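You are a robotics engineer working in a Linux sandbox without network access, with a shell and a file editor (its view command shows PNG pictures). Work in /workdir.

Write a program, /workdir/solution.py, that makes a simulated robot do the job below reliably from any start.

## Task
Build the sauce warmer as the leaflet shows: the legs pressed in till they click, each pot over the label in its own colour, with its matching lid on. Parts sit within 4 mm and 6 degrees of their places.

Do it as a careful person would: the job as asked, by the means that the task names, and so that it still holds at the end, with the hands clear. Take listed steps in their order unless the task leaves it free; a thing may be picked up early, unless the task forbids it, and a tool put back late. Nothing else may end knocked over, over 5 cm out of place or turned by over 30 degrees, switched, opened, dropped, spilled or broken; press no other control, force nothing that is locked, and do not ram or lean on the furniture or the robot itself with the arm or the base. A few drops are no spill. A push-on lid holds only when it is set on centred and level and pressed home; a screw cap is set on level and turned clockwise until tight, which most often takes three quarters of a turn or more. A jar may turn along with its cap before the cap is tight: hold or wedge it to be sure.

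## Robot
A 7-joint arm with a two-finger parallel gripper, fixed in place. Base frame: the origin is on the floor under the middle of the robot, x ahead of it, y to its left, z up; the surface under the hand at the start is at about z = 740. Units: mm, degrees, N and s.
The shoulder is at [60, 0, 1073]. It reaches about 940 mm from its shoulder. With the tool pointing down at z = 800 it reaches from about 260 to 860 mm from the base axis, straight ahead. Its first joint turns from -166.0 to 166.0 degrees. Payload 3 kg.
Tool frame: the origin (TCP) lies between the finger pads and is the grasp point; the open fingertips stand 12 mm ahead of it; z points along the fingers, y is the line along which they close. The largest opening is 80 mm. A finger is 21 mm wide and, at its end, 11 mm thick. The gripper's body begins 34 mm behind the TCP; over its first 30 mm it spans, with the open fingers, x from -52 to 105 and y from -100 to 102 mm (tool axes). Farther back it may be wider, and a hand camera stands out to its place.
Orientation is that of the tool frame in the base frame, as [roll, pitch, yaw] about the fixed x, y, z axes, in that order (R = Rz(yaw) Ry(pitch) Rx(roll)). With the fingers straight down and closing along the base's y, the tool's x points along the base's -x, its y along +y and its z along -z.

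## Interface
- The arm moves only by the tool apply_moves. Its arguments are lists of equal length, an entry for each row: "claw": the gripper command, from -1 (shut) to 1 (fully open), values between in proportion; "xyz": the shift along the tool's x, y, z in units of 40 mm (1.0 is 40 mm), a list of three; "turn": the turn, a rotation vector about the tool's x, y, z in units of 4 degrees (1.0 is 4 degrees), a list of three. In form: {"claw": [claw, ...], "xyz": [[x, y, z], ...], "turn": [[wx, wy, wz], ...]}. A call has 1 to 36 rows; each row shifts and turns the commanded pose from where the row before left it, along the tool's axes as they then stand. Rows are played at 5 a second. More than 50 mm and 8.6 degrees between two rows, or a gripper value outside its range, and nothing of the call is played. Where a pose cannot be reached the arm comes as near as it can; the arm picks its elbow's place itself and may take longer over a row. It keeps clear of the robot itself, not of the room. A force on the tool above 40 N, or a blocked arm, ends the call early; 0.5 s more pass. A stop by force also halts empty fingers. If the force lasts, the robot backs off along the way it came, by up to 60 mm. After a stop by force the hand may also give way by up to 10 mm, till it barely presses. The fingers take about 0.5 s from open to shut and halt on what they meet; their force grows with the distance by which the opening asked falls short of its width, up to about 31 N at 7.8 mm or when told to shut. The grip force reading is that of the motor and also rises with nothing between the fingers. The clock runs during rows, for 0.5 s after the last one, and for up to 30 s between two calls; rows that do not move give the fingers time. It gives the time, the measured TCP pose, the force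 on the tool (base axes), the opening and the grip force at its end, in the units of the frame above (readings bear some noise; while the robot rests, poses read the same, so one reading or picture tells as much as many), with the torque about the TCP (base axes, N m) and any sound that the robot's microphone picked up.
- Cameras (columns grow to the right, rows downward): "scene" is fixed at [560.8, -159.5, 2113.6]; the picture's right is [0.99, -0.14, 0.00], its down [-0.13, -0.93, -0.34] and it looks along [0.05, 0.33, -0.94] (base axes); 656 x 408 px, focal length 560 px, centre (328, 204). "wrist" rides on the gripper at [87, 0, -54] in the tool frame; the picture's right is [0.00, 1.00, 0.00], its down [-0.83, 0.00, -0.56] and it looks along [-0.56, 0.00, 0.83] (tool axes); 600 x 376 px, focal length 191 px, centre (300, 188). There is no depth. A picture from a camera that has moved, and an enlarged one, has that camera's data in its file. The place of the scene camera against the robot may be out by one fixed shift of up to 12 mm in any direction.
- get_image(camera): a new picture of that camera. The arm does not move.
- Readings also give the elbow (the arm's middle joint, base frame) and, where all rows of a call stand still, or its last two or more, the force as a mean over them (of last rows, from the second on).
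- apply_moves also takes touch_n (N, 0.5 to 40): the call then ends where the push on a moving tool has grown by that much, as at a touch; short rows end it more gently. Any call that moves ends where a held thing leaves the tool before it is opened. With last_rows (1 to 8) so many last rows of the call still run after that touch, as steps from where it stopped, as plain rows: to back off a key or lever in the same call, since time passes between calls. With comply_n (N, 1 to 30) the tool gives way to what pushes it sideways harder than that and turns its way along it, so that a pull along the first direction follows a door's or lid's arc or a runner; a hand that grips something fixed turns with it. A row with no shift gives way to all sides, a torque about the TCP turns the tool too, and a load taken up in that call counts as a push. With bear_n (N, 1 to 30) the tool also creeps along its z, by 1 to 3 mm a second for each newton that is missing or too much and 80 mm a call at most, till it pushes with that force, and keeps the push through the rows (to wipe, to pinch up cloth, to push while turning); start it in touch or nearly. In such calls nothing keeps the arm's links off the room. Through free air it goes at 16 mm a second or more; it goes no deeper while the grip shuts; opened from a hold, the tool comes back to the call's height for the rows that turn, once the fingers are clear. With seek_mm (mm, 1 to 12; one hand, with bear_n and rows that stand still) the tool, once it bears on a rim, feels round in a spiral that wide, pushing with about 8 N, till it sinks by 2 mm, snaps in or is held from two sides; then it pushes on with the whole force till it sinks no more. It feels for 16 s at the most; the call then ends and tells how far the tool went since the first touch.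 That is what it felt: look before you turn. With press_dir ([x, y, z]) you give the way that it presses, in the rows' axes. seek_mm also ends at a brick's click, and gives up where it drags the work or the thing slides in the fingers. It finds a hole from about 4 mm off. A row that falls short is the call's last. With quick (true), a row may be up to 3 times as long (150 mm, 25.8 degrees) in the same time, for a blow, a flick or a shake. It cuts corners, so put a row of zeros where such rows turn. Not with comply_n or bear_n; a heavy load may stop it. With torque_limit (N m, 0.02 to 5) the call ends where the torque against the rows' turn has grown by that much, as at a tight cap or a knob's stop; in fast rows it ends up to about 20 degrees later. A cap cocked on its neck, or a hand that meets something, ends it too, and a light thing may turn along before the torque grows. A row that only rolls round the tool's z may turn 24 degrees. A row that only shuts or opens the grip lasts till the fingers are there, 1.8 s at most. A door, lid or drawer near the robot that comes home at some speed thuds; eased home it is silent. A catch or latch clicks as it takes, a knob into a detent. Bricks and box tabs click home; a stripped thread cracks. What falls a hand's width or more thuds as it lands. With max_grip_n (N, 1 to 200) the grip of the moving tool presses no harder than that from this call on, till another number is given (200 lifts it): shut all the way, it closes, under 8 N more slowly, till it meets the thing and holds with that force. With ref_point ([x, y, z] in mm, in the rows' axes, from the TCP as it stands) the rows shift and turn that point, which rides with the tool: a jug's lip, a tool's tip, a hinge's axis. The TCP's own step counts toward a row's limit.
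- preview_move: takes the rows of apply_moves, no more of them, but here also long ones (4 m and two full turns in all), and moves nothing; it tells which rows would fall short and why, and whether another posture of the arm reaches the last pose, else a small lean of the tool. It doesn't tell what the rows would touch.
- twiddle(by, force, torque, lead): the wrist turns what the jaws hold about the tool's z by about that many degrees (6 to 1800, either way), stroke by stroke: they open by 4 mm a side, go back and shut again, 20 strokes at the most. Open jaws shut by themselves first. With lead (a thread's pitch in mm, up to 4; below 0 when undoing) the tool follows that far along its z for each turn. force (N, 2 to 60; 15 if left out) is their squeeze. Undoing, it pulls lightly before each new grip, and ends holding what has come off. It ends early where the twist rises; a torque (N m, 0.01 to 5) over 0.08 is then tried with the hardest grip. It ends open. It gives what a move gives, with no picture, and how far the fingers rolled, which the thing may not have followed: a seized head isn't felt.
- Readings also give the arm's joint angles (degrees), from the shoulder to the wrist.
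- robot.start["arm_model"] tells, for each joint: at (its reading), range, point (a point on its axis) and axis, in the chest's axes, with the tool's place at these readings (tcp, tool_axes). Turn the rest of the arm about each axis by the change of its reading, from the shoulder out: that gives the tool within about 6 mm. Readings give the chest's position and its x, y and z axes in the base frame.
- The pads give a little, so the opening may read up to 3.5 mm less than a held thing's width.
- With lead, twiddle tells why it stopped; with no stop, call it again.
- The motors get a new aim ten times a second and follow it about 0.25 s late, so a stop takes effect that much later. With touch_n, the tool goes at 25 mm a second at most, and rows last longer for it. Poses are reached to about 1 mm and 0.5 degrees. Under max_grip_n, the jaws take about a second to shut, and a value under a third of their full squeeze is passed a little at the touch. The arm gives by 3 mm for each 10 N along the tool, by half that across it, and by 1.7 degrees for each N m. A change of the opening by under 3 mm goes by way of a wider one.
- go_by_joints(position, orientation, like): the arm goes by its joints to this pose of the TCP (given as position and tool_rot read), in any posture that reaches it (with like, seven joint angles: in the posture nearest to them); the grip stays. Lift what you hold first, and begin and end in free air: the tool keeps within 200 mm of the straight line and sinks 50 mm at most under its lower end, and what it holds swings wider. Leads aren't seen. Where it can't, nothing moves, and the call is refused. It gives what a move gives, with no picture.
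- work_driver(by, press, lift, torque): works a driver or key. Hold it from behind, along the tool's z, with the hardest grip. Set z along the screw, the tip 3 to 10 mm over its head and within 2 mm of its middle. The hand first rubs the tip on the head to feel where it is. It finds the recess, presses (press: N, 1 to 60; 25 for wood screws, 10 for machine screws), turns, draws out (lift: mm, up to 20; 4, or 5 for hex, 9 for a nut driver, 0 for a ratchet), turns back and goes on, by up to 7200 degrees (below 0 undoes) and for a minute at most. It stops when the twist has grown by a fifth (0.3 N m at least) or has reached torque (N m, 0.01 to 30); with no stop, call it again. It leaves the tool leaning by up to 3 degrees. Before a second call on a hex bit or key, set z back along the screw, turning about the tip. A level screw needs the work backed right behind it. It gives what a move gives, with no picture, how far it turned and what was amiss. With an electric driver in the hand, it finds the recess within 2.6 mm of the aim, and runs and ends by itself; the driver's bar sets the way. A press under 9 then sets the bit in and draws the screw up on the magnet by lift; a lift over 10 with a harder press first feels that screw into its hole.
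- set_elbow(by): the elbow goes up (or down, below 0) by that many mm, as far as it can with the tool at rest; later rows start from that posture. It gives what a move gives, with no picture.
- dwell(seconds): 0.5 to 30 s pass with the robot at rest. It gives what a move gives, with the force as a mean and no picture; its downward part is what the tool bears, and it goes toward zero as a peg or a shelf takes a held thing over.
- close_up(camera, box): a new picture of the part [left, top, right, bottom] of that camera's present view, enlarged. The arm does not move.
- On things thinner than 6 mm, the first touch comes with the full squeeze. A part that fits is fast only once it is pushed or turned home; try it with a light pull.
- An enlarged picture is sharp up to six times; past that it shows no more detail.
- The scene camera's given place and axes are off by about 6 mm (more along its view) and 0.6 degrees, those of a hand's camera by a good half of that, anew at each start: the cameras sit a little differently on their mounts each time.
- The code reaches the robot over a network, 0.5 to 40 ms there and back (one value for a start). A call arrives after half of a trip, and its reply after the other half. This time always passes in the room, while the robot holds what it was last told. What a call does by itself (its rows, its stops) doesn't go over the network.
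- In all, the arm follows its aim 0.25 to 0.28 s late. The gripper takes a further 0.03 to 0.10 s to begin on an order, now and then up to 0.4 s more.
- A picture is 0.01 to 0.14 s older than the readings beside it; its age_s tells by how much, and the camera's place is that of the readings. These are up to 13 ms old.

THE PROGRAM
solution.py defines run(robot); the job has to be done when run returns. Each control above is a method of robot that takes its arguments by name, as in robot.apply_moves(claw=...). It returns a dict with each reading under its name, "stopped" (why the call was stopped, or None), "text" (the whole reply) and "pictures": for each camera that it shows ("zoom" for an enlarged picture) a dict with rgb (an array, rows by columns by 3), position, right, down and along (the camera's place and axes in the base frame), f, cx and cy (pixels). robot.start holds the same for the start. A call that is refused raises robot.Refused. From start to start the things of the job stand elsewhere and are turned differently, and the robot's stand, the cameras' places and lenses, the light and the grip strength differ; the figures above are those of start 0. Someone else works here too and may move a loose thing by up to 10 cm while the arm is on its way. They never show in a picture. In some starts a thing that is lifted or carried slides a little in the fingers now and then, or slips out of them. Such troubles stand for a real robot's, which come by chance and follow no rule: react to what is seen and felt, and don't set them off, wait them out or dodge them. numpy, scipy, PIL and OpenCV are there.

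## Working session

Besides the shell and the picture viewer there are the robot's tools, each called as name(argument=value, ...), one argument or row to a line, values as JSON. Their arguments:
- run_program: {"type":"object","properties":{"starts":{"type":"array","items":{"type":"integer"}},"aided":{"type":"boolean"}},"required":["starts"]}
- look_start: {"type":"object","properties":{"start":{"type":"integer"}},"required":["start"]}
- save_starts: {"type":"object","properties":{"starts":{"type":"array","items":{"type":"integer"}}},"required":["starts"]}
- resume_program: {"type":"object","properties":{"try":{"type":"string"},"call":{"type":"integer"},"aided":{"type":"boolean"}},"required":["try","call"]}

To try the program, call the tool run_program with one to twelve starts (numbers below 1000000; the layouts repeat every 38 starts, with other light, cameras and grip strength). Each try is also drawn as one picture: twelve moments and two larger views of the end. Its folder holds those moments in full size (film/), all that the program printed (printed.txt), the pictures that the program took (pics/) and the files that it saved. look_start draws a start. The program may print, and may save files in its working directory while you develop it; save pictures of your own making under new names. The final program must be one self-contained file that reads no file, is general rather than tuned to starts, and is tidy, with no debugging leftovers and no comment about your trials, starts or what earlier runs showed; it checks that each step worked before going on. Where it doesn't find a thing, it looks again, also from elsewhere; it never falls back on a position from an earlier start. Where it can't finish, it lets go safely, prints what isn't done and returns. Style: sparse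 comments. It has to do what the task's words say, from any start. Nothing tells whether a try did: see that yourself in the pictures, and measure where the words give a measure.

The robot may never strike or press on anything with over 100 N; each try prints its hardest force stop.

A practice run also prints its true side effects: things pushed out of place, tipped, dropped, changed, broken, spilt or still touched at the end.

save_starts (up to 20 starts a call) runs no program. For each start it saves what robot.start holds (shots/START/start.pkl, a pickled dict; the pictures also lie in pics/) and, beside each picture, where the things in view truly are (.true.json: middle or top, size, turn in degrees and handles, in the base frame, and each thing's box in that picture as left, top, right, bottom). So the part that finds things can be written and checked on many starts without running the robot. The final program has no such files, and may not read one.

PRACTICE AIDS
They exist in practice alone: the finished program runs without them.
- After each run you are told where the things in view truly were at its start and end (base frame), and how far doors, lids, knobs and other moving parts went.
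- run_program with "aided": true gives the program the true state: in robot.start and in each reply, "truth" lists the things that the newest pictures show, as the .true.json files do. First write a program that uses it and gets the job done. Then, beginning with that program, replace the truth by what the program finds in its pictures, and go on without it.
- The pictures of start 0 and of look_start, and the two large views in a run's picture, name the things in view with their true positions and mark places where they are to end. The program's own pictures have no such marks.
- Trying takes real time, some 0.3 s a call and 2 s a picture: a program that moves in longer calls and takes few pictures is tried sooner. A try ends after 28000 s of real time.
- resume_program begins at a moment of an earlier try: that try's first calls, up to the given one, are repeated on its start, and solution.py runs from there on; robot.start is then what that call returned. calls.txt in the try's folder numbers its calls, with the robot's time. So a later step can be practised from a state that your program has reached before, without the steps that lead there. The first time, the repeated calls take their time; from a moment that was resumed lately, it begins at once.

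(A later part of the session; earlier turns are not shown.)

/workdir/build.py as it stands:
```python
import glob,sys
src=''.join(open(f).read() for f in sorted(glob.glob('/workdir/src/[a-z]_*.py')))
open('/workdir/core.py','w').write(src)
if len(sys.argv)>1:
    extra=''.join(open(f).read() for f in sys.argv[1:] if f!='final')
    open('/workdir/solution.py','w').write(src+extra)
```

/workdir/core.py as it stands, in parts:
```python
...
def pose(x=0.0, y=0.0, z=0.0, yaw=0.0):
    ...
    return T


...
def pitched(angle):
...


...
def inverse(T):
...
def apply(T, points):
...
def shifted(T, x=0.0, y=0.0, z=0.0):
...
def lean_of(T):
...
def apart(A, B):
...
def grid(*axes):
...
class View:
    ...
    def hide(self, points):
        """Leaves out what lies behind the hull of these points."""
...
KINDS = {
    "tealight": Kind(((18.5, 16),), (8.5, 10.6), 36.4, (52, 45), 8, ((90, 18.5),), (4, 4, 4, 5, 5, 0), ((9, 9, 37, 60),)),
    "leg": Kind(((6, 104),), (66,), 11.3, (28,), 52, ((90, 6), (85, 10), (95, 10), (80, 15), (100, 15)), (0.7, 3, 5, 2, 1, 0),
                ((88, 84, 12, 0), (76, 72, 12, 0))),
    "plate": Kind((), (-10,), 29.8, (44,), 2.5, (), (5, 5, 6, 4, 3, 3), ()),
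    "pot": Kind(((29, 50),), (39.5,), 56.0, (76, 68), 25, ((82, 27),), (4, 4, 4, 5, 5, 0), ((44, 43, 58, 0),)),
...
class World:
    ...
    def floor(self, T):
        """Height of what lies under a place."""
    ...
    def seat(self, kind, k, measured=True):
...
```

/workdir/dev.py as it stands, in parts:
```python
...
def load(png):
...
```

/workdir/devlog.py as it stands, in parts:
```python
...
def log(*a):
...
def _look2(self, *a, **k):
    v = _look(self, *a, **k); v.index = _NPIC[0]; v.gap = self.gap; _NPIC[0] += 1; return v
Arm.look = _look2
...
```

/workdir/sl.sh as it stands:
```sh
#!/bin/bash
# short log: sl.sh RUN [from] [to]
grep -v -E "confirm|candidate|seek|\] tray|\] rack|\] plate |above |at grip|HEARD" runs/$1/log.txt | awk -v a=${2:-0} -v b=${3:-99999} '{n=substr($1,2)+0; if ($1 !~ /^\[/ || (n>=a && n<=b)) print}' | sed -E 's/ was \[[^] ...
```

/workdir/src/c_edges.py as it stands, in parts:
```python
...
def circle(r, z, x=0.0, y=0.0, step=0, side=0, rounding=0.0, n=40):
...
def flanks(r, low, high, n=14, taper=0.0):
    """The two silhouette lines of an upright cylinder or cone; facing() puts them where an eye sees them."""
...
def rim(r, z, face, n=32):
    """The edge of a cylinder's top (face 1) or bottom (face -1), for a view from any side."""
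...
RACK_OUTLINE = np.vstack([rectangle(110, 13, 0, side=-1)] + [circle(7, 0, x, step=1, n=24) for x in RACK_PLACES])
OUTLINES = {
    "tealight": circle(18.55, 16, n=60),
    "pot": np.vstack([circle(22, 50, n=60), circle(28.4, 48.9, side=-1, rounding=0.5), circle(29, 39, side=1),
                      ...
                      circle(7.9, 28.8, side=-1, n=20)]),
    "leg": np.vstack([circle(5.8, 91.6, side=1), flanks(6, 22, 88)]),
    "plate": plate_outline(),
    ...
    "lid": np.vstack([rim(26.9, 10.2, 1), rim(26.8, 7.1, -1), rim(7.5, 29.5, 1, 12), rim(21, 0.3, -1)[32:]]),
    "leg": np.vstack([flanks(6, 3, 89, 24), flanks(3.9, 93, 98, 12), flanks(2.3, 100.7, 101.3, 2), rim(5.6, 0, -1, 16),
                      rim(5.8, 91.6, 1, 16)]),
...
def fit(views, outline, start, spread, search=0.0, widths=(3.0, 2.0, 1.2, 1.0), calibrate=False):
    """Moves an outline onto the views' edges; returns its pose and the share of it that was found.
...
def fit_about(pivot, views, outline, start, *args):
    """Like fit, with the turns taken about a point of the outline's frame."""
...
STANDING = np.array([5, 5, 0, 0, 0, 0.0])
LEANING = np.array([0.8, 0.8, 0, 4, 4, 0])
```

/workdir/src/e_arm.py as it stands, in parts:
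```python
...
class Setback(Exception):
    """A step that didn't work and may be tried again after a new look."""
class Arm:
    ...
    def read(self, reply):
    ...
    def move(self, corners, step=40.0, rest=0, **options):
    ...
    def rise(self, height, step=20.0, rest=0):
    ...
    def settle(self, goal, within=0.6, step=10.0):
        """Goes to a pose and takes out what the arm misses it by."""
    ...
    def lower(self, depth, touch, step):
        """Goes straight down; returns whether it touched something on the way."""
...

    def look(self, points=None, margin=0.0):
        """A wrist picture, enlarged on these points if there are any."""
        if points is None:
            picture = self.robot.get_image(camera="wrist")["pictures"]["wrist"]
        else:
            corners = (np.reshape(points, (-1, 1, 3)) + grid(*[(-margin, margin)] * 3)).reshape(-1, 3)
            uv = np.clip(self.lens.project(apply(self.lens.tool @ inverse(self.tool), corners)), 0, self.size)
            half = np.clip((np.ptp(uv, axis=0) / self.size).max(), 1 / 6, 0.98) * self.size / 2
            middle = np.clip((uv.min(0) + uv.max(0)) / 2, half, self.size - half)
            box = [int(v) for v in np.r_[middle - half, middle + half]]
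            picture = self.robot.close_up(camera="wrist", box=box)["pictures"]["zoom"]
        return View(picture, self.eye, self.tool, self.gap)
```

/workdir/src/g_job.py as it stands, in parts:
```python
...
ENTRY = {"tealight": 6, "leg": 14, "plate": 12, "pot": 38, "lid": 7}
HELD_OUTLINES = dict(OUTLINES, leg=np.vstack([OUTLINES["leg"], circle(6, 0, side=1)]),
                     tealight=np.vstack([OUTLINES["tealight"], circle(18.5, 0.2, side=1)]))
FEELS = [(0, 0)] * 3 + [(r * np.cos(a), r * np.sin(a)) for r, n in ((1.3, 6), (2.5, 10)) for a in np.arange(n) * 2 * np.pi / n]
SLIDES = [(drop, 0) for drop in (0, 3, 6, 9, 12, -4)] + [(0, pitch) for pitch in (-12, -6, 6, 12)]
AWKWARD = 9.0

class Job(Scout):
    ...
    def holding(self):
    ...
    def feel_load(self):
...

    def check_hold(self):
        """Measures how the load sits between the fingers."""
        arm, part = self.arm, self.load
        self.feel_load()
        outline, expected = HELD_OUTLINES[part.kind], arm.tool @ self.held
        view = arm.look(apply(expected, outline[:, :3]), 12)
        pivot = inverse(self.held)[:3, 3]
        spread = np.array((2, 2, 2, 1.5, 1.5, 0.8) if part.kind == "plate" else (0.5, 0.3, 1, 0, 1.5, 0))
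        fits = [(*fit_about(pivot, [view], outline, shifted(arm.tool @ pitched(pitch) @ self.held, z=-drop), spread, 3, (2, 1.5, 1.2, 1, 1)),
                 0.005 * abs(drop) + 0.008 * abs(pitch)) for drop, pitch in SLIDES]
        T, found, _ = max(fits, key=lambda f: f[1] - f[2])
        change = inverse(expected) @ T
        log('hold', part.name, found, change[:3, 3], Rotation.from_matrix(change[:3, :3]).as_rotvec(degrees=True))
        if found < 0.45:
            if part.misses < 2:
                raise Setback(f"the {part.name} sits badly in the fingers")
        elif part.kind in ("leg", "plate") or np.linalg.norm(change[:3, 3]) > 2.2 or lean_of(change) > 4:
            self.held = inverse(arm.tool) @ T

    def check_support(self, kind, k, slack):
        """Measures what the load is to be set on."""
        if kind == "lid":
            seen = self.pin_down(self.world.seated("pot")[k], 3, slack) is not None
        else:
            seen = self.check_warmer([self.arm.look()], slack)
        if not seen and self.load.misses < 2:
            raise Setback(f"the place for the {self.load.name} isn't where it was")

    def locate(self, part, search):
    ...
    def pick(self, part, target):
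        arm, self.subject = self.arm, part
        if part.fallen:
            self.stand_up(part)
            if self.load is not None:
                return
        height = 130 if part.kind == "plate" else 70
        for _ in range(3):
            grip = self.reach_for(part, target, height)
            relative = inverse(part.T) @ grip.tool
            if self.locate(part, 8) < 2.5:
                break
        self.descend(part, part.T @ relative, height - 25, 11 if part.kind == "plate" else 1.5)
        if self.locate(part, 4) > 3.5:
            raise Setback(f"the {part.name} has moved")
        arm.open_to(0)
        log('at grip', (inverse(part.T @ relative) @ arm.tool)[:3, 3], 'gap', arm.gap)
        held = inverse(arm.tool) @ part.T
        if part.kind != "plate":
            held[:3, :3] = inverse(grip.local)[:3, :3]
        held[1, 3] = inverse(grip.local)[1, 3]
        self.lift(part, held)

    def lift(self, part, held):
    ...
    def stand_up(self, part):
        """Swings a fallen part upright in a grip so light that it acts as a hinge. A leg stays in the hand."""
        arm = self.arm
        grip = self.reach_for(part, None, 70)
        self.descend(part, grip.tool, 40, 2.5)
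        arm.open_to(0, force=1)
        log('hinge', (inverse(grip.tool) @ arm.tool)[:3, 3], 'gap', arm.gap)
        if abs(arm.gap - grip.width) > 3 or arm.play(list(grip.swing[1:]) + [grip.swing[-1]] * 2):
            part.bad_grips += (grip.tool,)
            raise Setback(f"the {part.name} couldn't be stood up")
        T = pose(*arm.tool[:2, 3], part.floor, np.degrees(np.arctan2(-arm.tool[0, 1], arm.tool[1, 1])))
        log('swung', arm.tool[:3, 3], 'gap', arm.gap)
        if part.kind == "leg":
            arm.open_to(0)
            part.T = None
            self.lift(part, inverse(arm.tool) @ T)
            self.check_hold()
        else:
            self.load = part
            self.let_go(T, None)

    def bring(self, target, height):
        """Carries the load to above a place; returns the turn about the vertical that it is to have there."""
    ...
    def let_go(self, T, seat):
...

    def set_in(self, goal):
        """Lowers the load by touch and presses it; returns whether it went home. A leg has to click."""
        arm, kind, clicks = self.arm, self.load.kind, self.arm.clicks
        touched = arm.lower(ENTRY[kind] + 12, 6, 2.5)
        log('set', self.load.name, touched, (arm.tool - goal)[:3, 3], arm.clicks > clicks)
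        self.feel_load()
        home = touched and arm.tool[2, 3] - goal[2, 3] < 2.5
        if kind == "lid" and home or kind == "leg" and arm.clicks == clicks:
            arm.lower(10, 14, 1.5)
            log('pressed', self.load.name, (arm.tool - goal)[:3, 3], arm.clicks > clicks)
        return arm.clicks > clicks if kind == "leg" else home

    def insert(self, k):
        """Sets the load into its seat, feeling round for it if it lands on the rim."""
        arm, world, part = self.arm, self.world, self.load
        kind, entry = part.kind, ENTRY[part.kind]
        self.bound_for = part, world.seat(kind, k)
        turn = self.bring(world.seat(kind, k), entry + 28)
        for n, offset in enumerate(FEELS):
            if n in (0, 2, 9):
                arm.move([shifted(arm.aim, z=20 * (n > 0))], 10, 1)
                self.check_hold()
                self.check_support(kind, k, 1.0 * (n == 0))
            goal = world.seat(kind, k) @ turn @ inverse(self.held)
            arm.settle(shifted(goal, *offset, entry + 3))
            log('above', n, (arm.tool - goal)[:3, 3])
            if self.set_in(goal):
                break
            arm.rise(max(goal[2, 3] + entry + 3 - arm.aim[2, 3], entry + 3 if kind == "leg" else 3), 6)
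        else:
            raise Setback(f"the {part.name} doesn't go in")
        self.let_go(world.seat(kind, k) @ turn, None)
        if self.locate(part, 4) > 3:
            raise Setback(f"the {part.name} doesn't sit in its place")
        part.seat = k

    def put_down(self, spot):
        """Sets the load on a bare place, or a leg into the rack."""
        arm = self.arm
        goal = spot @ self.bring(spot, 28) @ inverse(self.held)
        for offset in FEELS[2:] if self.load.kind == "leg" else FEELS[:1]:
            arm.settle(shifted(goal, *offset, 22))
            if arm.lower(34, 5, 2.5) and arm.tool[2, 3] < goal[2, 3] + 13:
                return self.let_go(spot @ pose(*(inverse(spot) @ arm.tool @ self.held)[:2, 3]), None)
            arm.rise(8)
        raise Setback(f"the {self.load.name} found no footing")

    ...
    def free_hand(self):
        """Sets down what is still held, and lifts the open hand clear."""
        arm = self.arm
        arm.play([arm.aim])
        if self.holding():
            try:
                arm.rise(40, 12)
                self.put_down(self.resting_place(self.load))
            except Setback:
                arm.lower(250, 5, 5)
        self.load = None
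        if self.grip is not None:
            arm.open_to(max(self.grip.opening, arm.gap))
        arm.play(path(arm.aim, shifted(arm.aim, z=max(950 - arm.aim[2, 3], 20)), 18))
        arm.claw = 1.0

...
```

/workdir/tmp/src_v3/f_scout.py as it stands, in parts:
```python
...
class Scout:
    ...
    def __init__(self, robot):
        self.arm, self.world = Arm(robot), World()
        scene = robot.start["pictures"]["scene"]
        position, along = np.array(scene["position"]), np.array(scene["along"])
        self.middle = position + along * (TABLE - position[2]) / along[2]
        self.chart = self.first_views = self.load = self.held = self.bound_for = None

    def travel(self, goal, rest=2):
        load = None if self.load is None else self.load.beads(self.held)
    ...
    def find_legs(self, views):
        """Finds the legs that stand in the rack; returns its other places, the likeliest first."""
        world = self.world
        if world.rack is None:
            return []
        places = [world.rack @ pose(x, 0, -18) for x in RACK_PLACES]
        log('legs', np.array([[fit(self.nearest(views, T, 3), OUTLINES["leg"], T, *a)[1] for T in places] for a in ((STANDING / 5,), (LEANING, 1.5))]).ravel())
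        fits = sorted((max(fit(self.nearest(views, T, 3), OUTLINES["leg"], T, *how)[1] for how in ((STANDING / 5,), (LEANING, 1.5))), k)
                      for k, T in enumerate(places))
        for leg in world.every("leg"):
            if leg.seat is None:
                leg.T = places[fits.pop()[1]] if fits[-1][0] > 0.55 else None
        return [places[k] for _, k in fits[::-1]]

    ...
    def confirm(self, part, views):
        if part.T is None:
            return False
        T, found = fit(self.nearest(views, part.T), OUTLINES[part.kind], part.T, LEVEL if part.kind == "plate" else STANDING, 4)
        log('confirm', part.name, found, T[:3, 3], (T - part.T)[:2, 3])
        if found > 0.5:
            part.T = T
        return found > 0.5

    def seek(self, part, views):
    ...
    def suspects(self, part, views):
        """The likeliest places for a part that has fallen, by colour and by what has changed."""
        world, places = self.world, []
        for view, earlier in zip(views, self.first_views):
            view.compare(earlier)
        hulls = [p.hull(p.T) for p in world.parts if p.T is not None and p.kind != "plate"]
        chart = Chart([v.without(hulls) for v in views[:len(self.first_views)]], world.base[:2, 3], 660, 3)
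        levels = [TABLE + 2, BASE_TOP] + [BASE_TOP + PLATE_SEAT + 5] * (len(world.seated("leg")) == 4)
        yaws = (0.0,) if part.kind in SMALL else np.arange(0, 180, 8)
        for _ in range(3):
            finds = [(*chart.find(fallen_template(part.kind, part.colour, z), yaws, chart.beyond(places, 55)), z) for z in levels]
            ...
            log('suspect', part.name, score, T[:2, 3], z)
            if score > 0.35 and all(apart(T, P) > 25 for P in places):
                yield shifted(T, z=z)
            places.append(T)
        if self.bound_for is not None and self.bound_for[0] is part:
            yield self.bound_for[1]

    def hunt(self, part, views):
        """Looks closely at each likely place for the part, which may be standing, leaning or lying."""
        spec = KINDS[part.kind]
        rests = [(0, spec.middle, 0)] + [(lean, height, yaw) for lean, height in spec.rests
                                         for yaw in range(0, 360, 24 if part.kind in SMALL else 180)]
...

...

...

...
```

```bash
cd /workdir; python3 - <<'E'
def sub(f,a,b):
    s=open(f).read(); assert a in s,(f,a); open(f,'w').write(s.replace(a,b))
sub('src/c_edges.py','''OUTLINES = {
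''','''LEG_TOP = np.vstack([circle(5.9, 91.3, step=-1, side=1), flanks(3.6, 94, 98.5, 2), flanks(3.3, 100.2, 103, 4, 0.5),
                     circle(1.3, 104, side=-1, n=12)])
OUTLINES = {
''')
sub('src/c_edges.py','''    "leg": np.vstack([circle(5.8, 91.6, side=1), flanks(6, 22, 88)]),''','''    "leg": np.vstack([LEG_TOP, flanks(6, 22, 84, 10)]),''')
sub('src/c_edges.py','''flanks(3.9, 93, 98, 12), flanks(2.3, 100.7, 101.3, 2), rim''','''flanks(3.6, 93, 98.5, 9), flanks(3.3, 100.2, 103, 5, 0.5), rim''')
sub('src/e_arm.py','''    def look(self, points=None, margin=0.0):''','''    def look(self, points=None, margin=0.0, past_fingers=False):''')
sub('src/e_arm.py','''        return View(picture, self.eye, self.tool, self.gap)''','''        return View(picture, self.eye, self.tool, 80 if past_fingers else self.gap)''')
sub('src/g_job.py','''leg=np.vstack([OUTLINES["leg"], circle(6, 0, side=1)]),''','''leg=np.vstack([LEG_TOP, circle(5.9, 0.3, side=1, n=48)]),''')
sub('src/g_job.py','''SLIDES = [(drop, 0) for drop in (0, 3, 6, 9, 12, -4)] + [(0, pitch) for pitch in (-12, -6, 6, 12)]
''','''SLIDES = grid((0, 3, 6, 9, 12, 15), (0,))
SWINGS = grid((-4, 0, 4, 8, 12), range(-30, 31, 5))
''')
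s=open('src/g_job.py').read()
a=s.index('    def check_hold(self):'); b=s.index('    def check_support(')
s=s[:a]+'''    def check_hold(self, guesses=SLIDES):
        """Measures how the load sits between the fingers; each guess is a slide and a swing in the grip."""
        arm, part = self.arm, self.load
        self.feel_load()
        outline, expected = HELD_OUTLINES[part.kind], arm.tool @ self.held
        pivot = inverse(self.held)[:3, 3] - (0, 0, 5)
        starts = [expected @ pose(*pivot) @ pitched(swing) @ pose(*-pivot) @ pose(z=-slide) for slide, swing in guesses]
        view = arm.look([apply(T, outline[:, :3]) for T in starts], 8, part.kind == "leg")
        if part.kind == "leg" and self.bound_for is not None:
            view.hide(apply(self.bound_for[1], circle(7.5, ENTRY["leg"], n=12)[:, :3]))
        spread = np.array(HELD_DOUBTS.get(part.kind, (0.5, 0.3, 1, 0, 1.5, 0)))
        fits = [fit_about(pivot, [view], outline, T, spread, 2.5, (2, 1.5, 1.2, 1, 1)) for T in starts]
        T, found = fits[np.argmax([f[1] for f in fits] - abs(guesses) @ (0.004, 0.002))]
        change = inverse(expected) @ T
        log('hold', part.name, found, change[:3, 3], Rotation.from_matrix(change[:3, :3]).as_rotvec(degrees=True))
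        held = inverse(arm.tool) @ T
        if found < 0.5:
            if part.kind == "leg" and guesses is not SWINGS:
                self.check_hold(SWINGS)
            elif part.misses < 2:
                raise Setback(f"the {part.name} sits badly in the fingers")
        elif part.kind == "plate":
            self.held = held
        elif part.kind == "leg" or np.linalg.norm(change[:3, 3]) > 2.2 or lean_of(change) > 4:
            self.held = pose(held[0, 3], 0, held[2, 3]) @ pitched(np.degrees(np.arctan2(held[0, 2], held[2, 2])))

'''+s[b:]
s=s.replace('''FEELS = [''','''HELD_DOUBTS = {"leg": (0, 0.6, 1.5, 0.4, 1.5, 0), "plate": (2, 2, 2, 1.5, 1.5, 0.8)}
FEELS = [''',1)
s=s.replace('''        if self.locate(part, 4) > 3.5:
            raise Setback(f"the {part.name} has moved")''','''        if part.kind != "leg" and self.locate(part, 4) > 3.5:
            raise Setback(f"the {part.name} has moved")''')
s=s.replace('''            self.lift(part, inverse(arm.tool) @ T)
            self.check_hold()''','''            self.lift(part, inverse(arm.tool) @ T)
            self.check_hold(SWINGS)''')
a=s.index('    def set_in(self, goal):'); b=s.index('        self.let_go(world.seat(kind, k) @ turn, None)')
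s=s[:a]+'''    def set_in(self, goal):
        """Lowers the load by touch and presses it; returns whether it went home. A leg has to click."""
        arm, kind, clicks = self.arm, self.load.kind, self.arm.clicks
        touched = arm.lower(arm.aim[2, 3] - goal[2, 3] + 9, 6, 2.5)
        log('set', self.load.name, touched, (arm.tool - goal)[:3, 3], arm.clicks > clicks)
        self.feel_load()
        home = touched and arm.tool[2, 3] - goal[2, 3] < 2.5
        if kind == "lid" and home or kind == "leg" and touched and arm.clicks == clicks:
            arm.lower(20, 12, 1.5)
            log('pressed', self.load.name, (arm.tool - goal)[:3, 3], arm.clicks > clicks)
        return arm.clicks > clicks if kind == "leg" else home

    def insert(self, k):
        """Sets the load into its seat, feeling round for it if it lands on the rim."""
        arm, world, part = self.arm, self.world, self.load
        kind, entry = part.kind, ENTRY[part.kind]
        self.bound_for = part, world.seat(kind, k)
        turn = self.bring(world.seat(kind, k), entry + HOVER)
        for n, offset in enumerate(FEELS):
            if n in (0, 2, 9) or kind == "leg":
                arm.move([shifted(world.seat(kind, k) @ turn @ inverse(self.held), z=entry + HOVER)], 10, 1)
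                self.check_hold(SWINGS if kind == "leg" and n % 5 == 3 else SLIDES)
                self.check_support(kind, k, 1.0 * (n == 0))
            goal = world.seat(kind, k) @ turn @ inverse(self.held)
            arm.settle(shifted(goal, *offset, entry + 4))
            log('above', n, (arm.tool - goal)[:3, 3])
            if self.set_in(goal):
                break
            sunk = arm.tool[2, 3] - goal[2, 3] - entry
            arm.rise(max(4 - sunk, entry + 4 if kind == "leg" else 4), 6)
            if kind == "leg" and sunk > 2:
                self.held = self.held @ pose(z=-sunk)
        else:
            raise Setback(f"the {part.name} doesn't go in")
'''+s[b:]
s=s.replace("AWKWARD = 9.0","HOVER, AWKWARD = 32.0, 9.0")
open('src/g_job.py','w').write(s)
sub('devlog.py',"v.index = _NPIC[0]; v.gap = self.gap;","v.index = _NPIC[0]; v.gap = 80 if len(a) > 2 and a[2] else self.gap;")
E
python3 build.py devlog.py; cat > t_fl.py <<'E'
from devv import *
np.set_printoptions(suppress=True,precision=2,linewidth=200)
OLD=np.vstack([circle(5.8, 91.6, side=1), flanks(6, 22, 88)])
R=[]
for d in sorted(glob.glob('runs/02[78]_*')):
    C={c[0]:c for c in pickle.load(open(d+'/calls.pkl','rb'))}
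    F=pickle.load(open(d+'/fits.pkl','rb')); ns=sorted({f['n'] for f in F if f['who']=='<genexpr>' and len(f['outline'])==len(OLD)})[:5]
    for f in fits(d,'<genexpr>',ns=ns):
        if len(f['outline'])!=len(OLD) or f['args'][0][3]: continue
        tr=[t for i,_,_ in f['views'] for m in range(max(1,f['n']-14),f['n']+1) for t in C[m][3].get('truth') or [] if t['name']=='warmer leg']
        dist=min([np.linalg.norm(np.array(t['centre'])-apply(f['start'],(0,0,52))) for t in tr],default=99)
        R.append((dist,*[max(fit(f['V'],O,f['start'],*a)[1] for a in ((STANDING/5,),(LEANING,1.5))) for O in (OLD,core.OUTLINES['leg'])]))
R=np.array(R)
for c in (1,2): print('there',np.sort(R[R[:,0]<8,c])[:10],'empty',np.sort(R[R[:,0]>20,c])[::-1][:10])
E
OMP_NUM_THREADS=1 python3 t_fl.py
```

```text
there [0.57 0.59 0.59 0.66 0.72 0.73 0.73 0.74 0.75 0.75] empty [0.43 0.39 0.37 0.35 0.34 0.33 0.33 0.29 0.27 0.27]
there [0.65 0.66 0.66 0.66 0.67 0.68 0.68 0.69 0.69 0.7 ] empty [0.33 0.33 0.32 0.3  0.28 0.27 0.27 0.26 0.25 0.25]
```

```bash
cd /workdir; sed -i 's/if fits\[-1\]\[0\] > 0.55/if fits[-1][0] > 0.5/' src/f_scout.py; sed -i 's/sunk/early/g' src/g_job.py; ./sl.sh 028_start41 215 330 | grep -v -E "set leg|pressed" | head -40; echo; ./sl.sh 028_start48 183 270| grep -v -E "set leg|pressed" | head -30; echo;  ./sl.sh 028_start43 176 240| grep -v -E "set leg|pressed" | head -24;  echo; ./sl.sh 028_start40 750 810| grep -v -E "set leg|pressed" | head -24
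```

```text
[217 276s] SETBACK the leg doesn't go in
[220 281s] TRUTH slate base [523.0, 400.0, 751.0] yaw -47.00 tilt 0 tcp [412.1 542.8 870.2]
[220 281s] TRUTH warmer leg [420.0, 473.0, 800.0] yaw 122.00 tilt 0 tcp [412.1 542.8 870.2]
[220 281s] TRUTH warmer leg [470.0, 519.0, 800.0] yaw 126.00 tilt 0 tcp [412.1 542.8 870.2]
[220 281s] TRUTH warmer leg [432.0, 492.0, 768.0] yaw -155.00 tilt 90 tcp [412.1 542.8 870.2]
[220 281s] STOP stopped in row 14: the held thing left the tool; the commanded pose is now the measured one
[235 305s] warmer 0.16 [2.34 4.36] -0.75
[235 305s] base 0.79 leaflet 0.91
[247 322s] warmer 0.95 [-0.57 0.73] -0.20
[247 322s] legs [0.12 0.12 0.16 0.84 0.17 0.15 0.25 0.92]
[247 322s] suspect leg 0.69 [506.57 330.15] 762.00
[253 338s] hunt leg 0.45 [512.87 325.22 777.96] 81.36 -47.35
[253 338s] suspect leg 0.70 [449.38 391.02] 742.00
[259 350s] hunt leg 0.51 [459.18 392.2 767.22] 91.76 132.89
[259 350s] grip leg 15.43 tilt -30.00 [ 487.72 -101.48] 24
[263 361s] hinge [ 1.63 -0.13 -1.72] gap 0.20
[263 361s] SETBACK the leg couldn't be stood up
[278 382s] warmer 0.93 [-0.14 -0.03] 0.00
[278 382s] legs [0.14 0.13 0.18 0.79 0.19 0.16 0.27 0.9 ]
[278 382s] suspect leg 0.70 [506.62 329.82] 762.00
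[284 394s] hunt leg 0.46 [511.3 324.7 776.16] 101.35 135.34
[284 394s] suspect leg 0.69 [465.43 373.74] 742.00
[290 406s] hunt leg 0.52 [481.4 368.49 771.38] 92.10 131.58
[290 406s] grip leg 0.56 tilt -0.00 [480.98 -86.73] 24
[296 417s] hinge [-1.32 -0.47 0.86] gap 0.20
[296 417s] SETBACK the leg couldn't be stood up
[311 439s] warmer 0.92 [ 0.01 -0.06] 0.03
[311 439s] legs [0.13 0.12 0.16 0.86 0.15 0.17 0.23 0.89]
[311 439s] suspect leg 0.70 [506.39 330.27] 762.00
[317 450s] hunt leg 0.41 [505.98 332.53 775.37] 98.69 137.80
[317 450s] suspect leg 0.70 [432.49 507.13] 742.00
[323 462s] hunt leg 0.29 [434.89 500.94 794.31] 4.15 -36.04
[323 462s] suspect leg 0.69 [467.82 370.42] 762.00
[329 475s] hunt leg 0.59 [477.98 371.62 771.5 ] 85.67 134.11
[329 475s] grip leg 1.41 tilt -0.00 [478.47 91.21] 24

[183 230s] SETBACK the leg doesn't go in
[186 234s] TRUTH warmer leg [519.0, 173.0, 768.0] yaw 39.00 tilt 90 tcp [538.8 277.3 870.2]
[186 234s] STOP stopped in row 7: the held thing left the tool; the commanded pose is now the measured one
[188 240s] TRUTH warmer plate [503.0, 450.0, 758.0] yaw -7.00 tilt 0 tcp [540.7 274. 769.2]
[188 240s] TRUTH warmer leg [399.0, 357.0, 800.0] yaw 83.00 tilt 7 tcp [540.7 274. 769.2]
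[188 240s] TRUTH warmer leg [459.0, 350.0, 800.0] yaw 83.00 tilt 7 tcp [540.7 274. 769.2]
[188 240s] TRUTH green leg tray [499.0, 416.0, 753.0] yaw -97.00 tilt 0 tcp [540.7 274. 769.2]
[201 259s] warmer 0.77 [-0.36 0.15] 0.07
[201 259s] legs [0.1 0.09 0.52 0.52 0.2 0.23 0.57 0.73]
[201 259s] suspect leg 0.84 [488.04 488.01] 762.00
[207 271s] hunt leg 0.28 [504.3 493.89 780.49] 80.65 -10.41
[207 271s] suspect leg 0.80 [571.2 477.39] 762.00
[213 285s] hunt leg 0.31 [586.28 481.9 771.18] 101.69 -8.29
[213 285s] suspect leg 0.81 [448.12 492.99] 762.00
[219 298s] hunt leg 0.26 [439.65 498.45 757.1 ] 92.80 -5.48
[227 314s] warmer 0.75 [-0.43 0.4 ] 0.12
[227 314s] legs [0.13 0.2 0.51 0.46 0.17 0.2 0.59 0.93]
[227 314s] suspect leg 0.84 [488.04 488.01] 762.00
[233 330s] hunt leg 0.29 [504.65 493.93 780.46] 80.01 -10.63
[233 330s] suspect leg 0.80 [571.2 477.39] 762.00
[239 343s] hunt leg 0.27 [587.49 483.75 778.97] 96.04 -6.01
[239 343s] suspect leg 0.81 [448.12 492.99] 762.00
[245 356s] hunt leg 0.27 [438.39 500.67 780.84] 97.10 -5.62
[245 356s] grip leg 0.03 tilt 9.99 [522.18 -1.82] 28
[247 361s] pin leg 0.21 [510.62 335.8 748. ] [-8.93 -4.8 ] 173.48
[247 361s] SETBACK the leg isn't where it was
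[262 381s] warmer 0.78 [-0.4 0.11] 0.13
[262 381s] legs [0.08 0.07 0.48 0.54 0.17 0.26 0.56 0.77]
[262 381s] suspect leg 0.84 [489.18 487.9 ] 762.00
[268 393s] hunt leg 0.29 [504.94 493.76 780.35] 80.74 -10.55

[176 213s] SETBACK the leg doesn't go in
[185 227s] TRUTH warmer leg [8.0, 651.0, 787.0] yaw -173.00 tilt 40 tcp [ 5.1 652.5 898. ]
[199 246s] warmer 0.92 [-0.05 0.08] -0.09
[199 246s] legs [0.57 0.82 0.17 0.7 0.61 0.81 0.22 0.86]
[199 246s] grip leg 0.61 tilt -20.11 [509.47 2.25] 28
[201 250s] pin leg 0.39 [ 2.62 653.46 748. ] [ 0.31 -0. ] 43.16
[201 250s] SETBACK the leg isn't where it was
[216 270s] warmer 0.91 [-0.05 0.09] -0.04
[216 270s] legs [0.52 0.81 0.16 0.77 0.53 0.86 0.21 0.88]
[216 270s] suspect leg 0.42 [ 8.35 649.69] 762.00
[222 281s] hunt leg 0.33 [ 10.64 650.1 754.96] 98.31 -45.61
[222 281s] suspect leg 0.26 [161.37 587.36] 742.00
[222 281s] suspect leg 0.42 [ 6.71 649.41] 762.00
[230 299s] warmer 0.88 [-0.07 0.05] -0.02
[230 299s] legs [0.43 0.8 0.11 0.71 0.51 0.83 0.24 0.75]
[230 299s] suspect leg 0.42 [ 8.35 649.69] 762.00
[236 314s] hunt leg 0.31 [ 5.08 658.54 767.89] 86.25 133.49
[236 314s] suspect leg 0.26 [161.37 587.36] 742.00
[236 314s] suspect leg 0.42 [ 6.71 649.41] 762.00
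[236 314s] grip leg 0.28 tilt -13.78 [526.14 2.3 ] 28
[238 319s] pin leg 0.43 [ -0.58 654.05 748. ] [-2.88 0.09] 43.02
[238 319s] grip leg 0.28 tilt -13.78 [526.49 2.58] 28
[240 320s] pin leg 0.37 [ -0.97 654.11 748. ] [-0.39 0.06] 43.02
[240 320s] SETBACK the leg isn't where it was

[752 1142s] warmer 0.78 [-0.74 -0.26] -0.27
[752 1142s] legs [0.07 0.15 0.09 0.15 0.25 0.23 0.21 0.26]
[752 1142s] suspect leg 0.81 [116.87 536.91] 742.00
[758 1154s] hunt leg 0.35 [118.89 534.32 758.49] 92.66 127.89
[758 1154s] suspect leg 0.72 [443.24 369.8 ] 762.00
[764 1168s] hunt leg 0.24 [455.88 363.82 778.21] 82.53 -57.83
[764 1168s] suspect leg 0.73 [239.53 656.13] 762.00
[770 1179s] hunt leg 0.25 [245.23 656.72 749.5 ] 91.47 35.22
[778 1196s] warmer 0.79 [ 0. -0.] 0.00
[778 1196s] legs [0.17 0.17 0.14 0.17 0.17 0.25 0.24 0.21]
[778 1196s] suspect leg 0.81 [116.87 536.91] 742.00
[784 1211s] hunt leg 0.34 [126.95 526.01 755.98] 96.80 -51.52
[784 1211s] suspect leg 0.72 [443.24 369.8 ] 762.00
[790 1225s] hunt leg 0.27 [449.4 359.65 774.39] 82.82 -44.60
[790 1225s] suspect leg 0.73 [239.53 656.13] 762.00
[796 1236s] hunt leg 0.25 [246.11 650.71 753.24] 97.31 41.57
[796 1236s] grip leg 0.07 tilt 5.31 [477.34 -3.88] 28
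[798 1241s] pin leg 0.27 [263.57 500.19 748. ] [ 0.1 -4.9] 37.09
[798 1241s] SETBACK the leg isn't where it was
```

```bash
cd /workdir; python3 - <<'E'
def sub(f,a,b):
    s=open(f).read(); assert a in s,(f,a); open(f,'w').write(s.replace(a,b))
sub('src/g_job.py','''            except Setback:
                arm.lower(250, 5, 5)
''','''            except Setback:
                if self.holding():
                    arm.lower(250, 5, 5)
''')
sub('src/g_job.py','''        for offset in FEELS[2:] if self.load.kind == "leg" else FEELS[:1]:
''','''        for offset in FEELS[2:9] if self.load.kind == "leg" else FEELS[:1]:
            self.check_hold()
''')
sub('src/g_job.py','''        goal = spot @ self.bring(spot, 28) @ inverse(self.held)
''','''        turn = self.bring(spot, 36)
''')
sub('src/g_job.py','''            arm.settle(shifted(goal, *offset, 22))
''','''            goal = spot @ turn @ inverse(self.held)
            arm.settle(shifted(goal, *offset, 22))
''')
sub('src/g_job.py','''            arm.rise(8)
''','''            arm.rise(20)
''')
sub('src/f_scout.py','''        world, places = self.world, []
        for view''','''        world, places = self.world, list(self.blanks)
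        for view''')
sub('src/f_scout.py','''        self.chart = self.first_views = self.load = self.held = self.bound_for = None
''','''        self.chart = self.first_views = self.load = self.held = self.bound_for = None
        self.blanks = []
''')
sub('src/f_scout.py','''            if score > 0.35 and all(apart(T, P) > 25 for P in places):
                yield shifted(T, z=z)
            places.append(T)
''','''            if score < 0.35:
                self.blanks = []
                break
            places.append(T)
            yield shifted(T, z=z)
''')
sub('src/f_scout.py','''            if found > 0.5:
                part.T, part.floor = T, self.world.floor(T)
                return
''','''            best = max(best, (found, T), key=lambda b: b[0])
            if found > 0.62:
                break
            self.blanks.append(place)
        if best[1] is not None:
            part.T, part.floor = best[1], self.world.floor(best[1])
''')
sub('src/f_scout.py','''        spec = KINDS[part.kind]
        rests''','''        spec, best = KINDS[part.kind], (0.48, None)
        rests''')
sub('src/g_job.py','''        part.seat = k

''','''        part.seat, self.blanks = k, []

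''')
E
python3 build.py devlog.py; rm -rf runs/027*/pics runs/02[0-5]*/pics; df -h . | tail -1
```

```text
/dev/vda        252G  2.2G   79G   3% /
```

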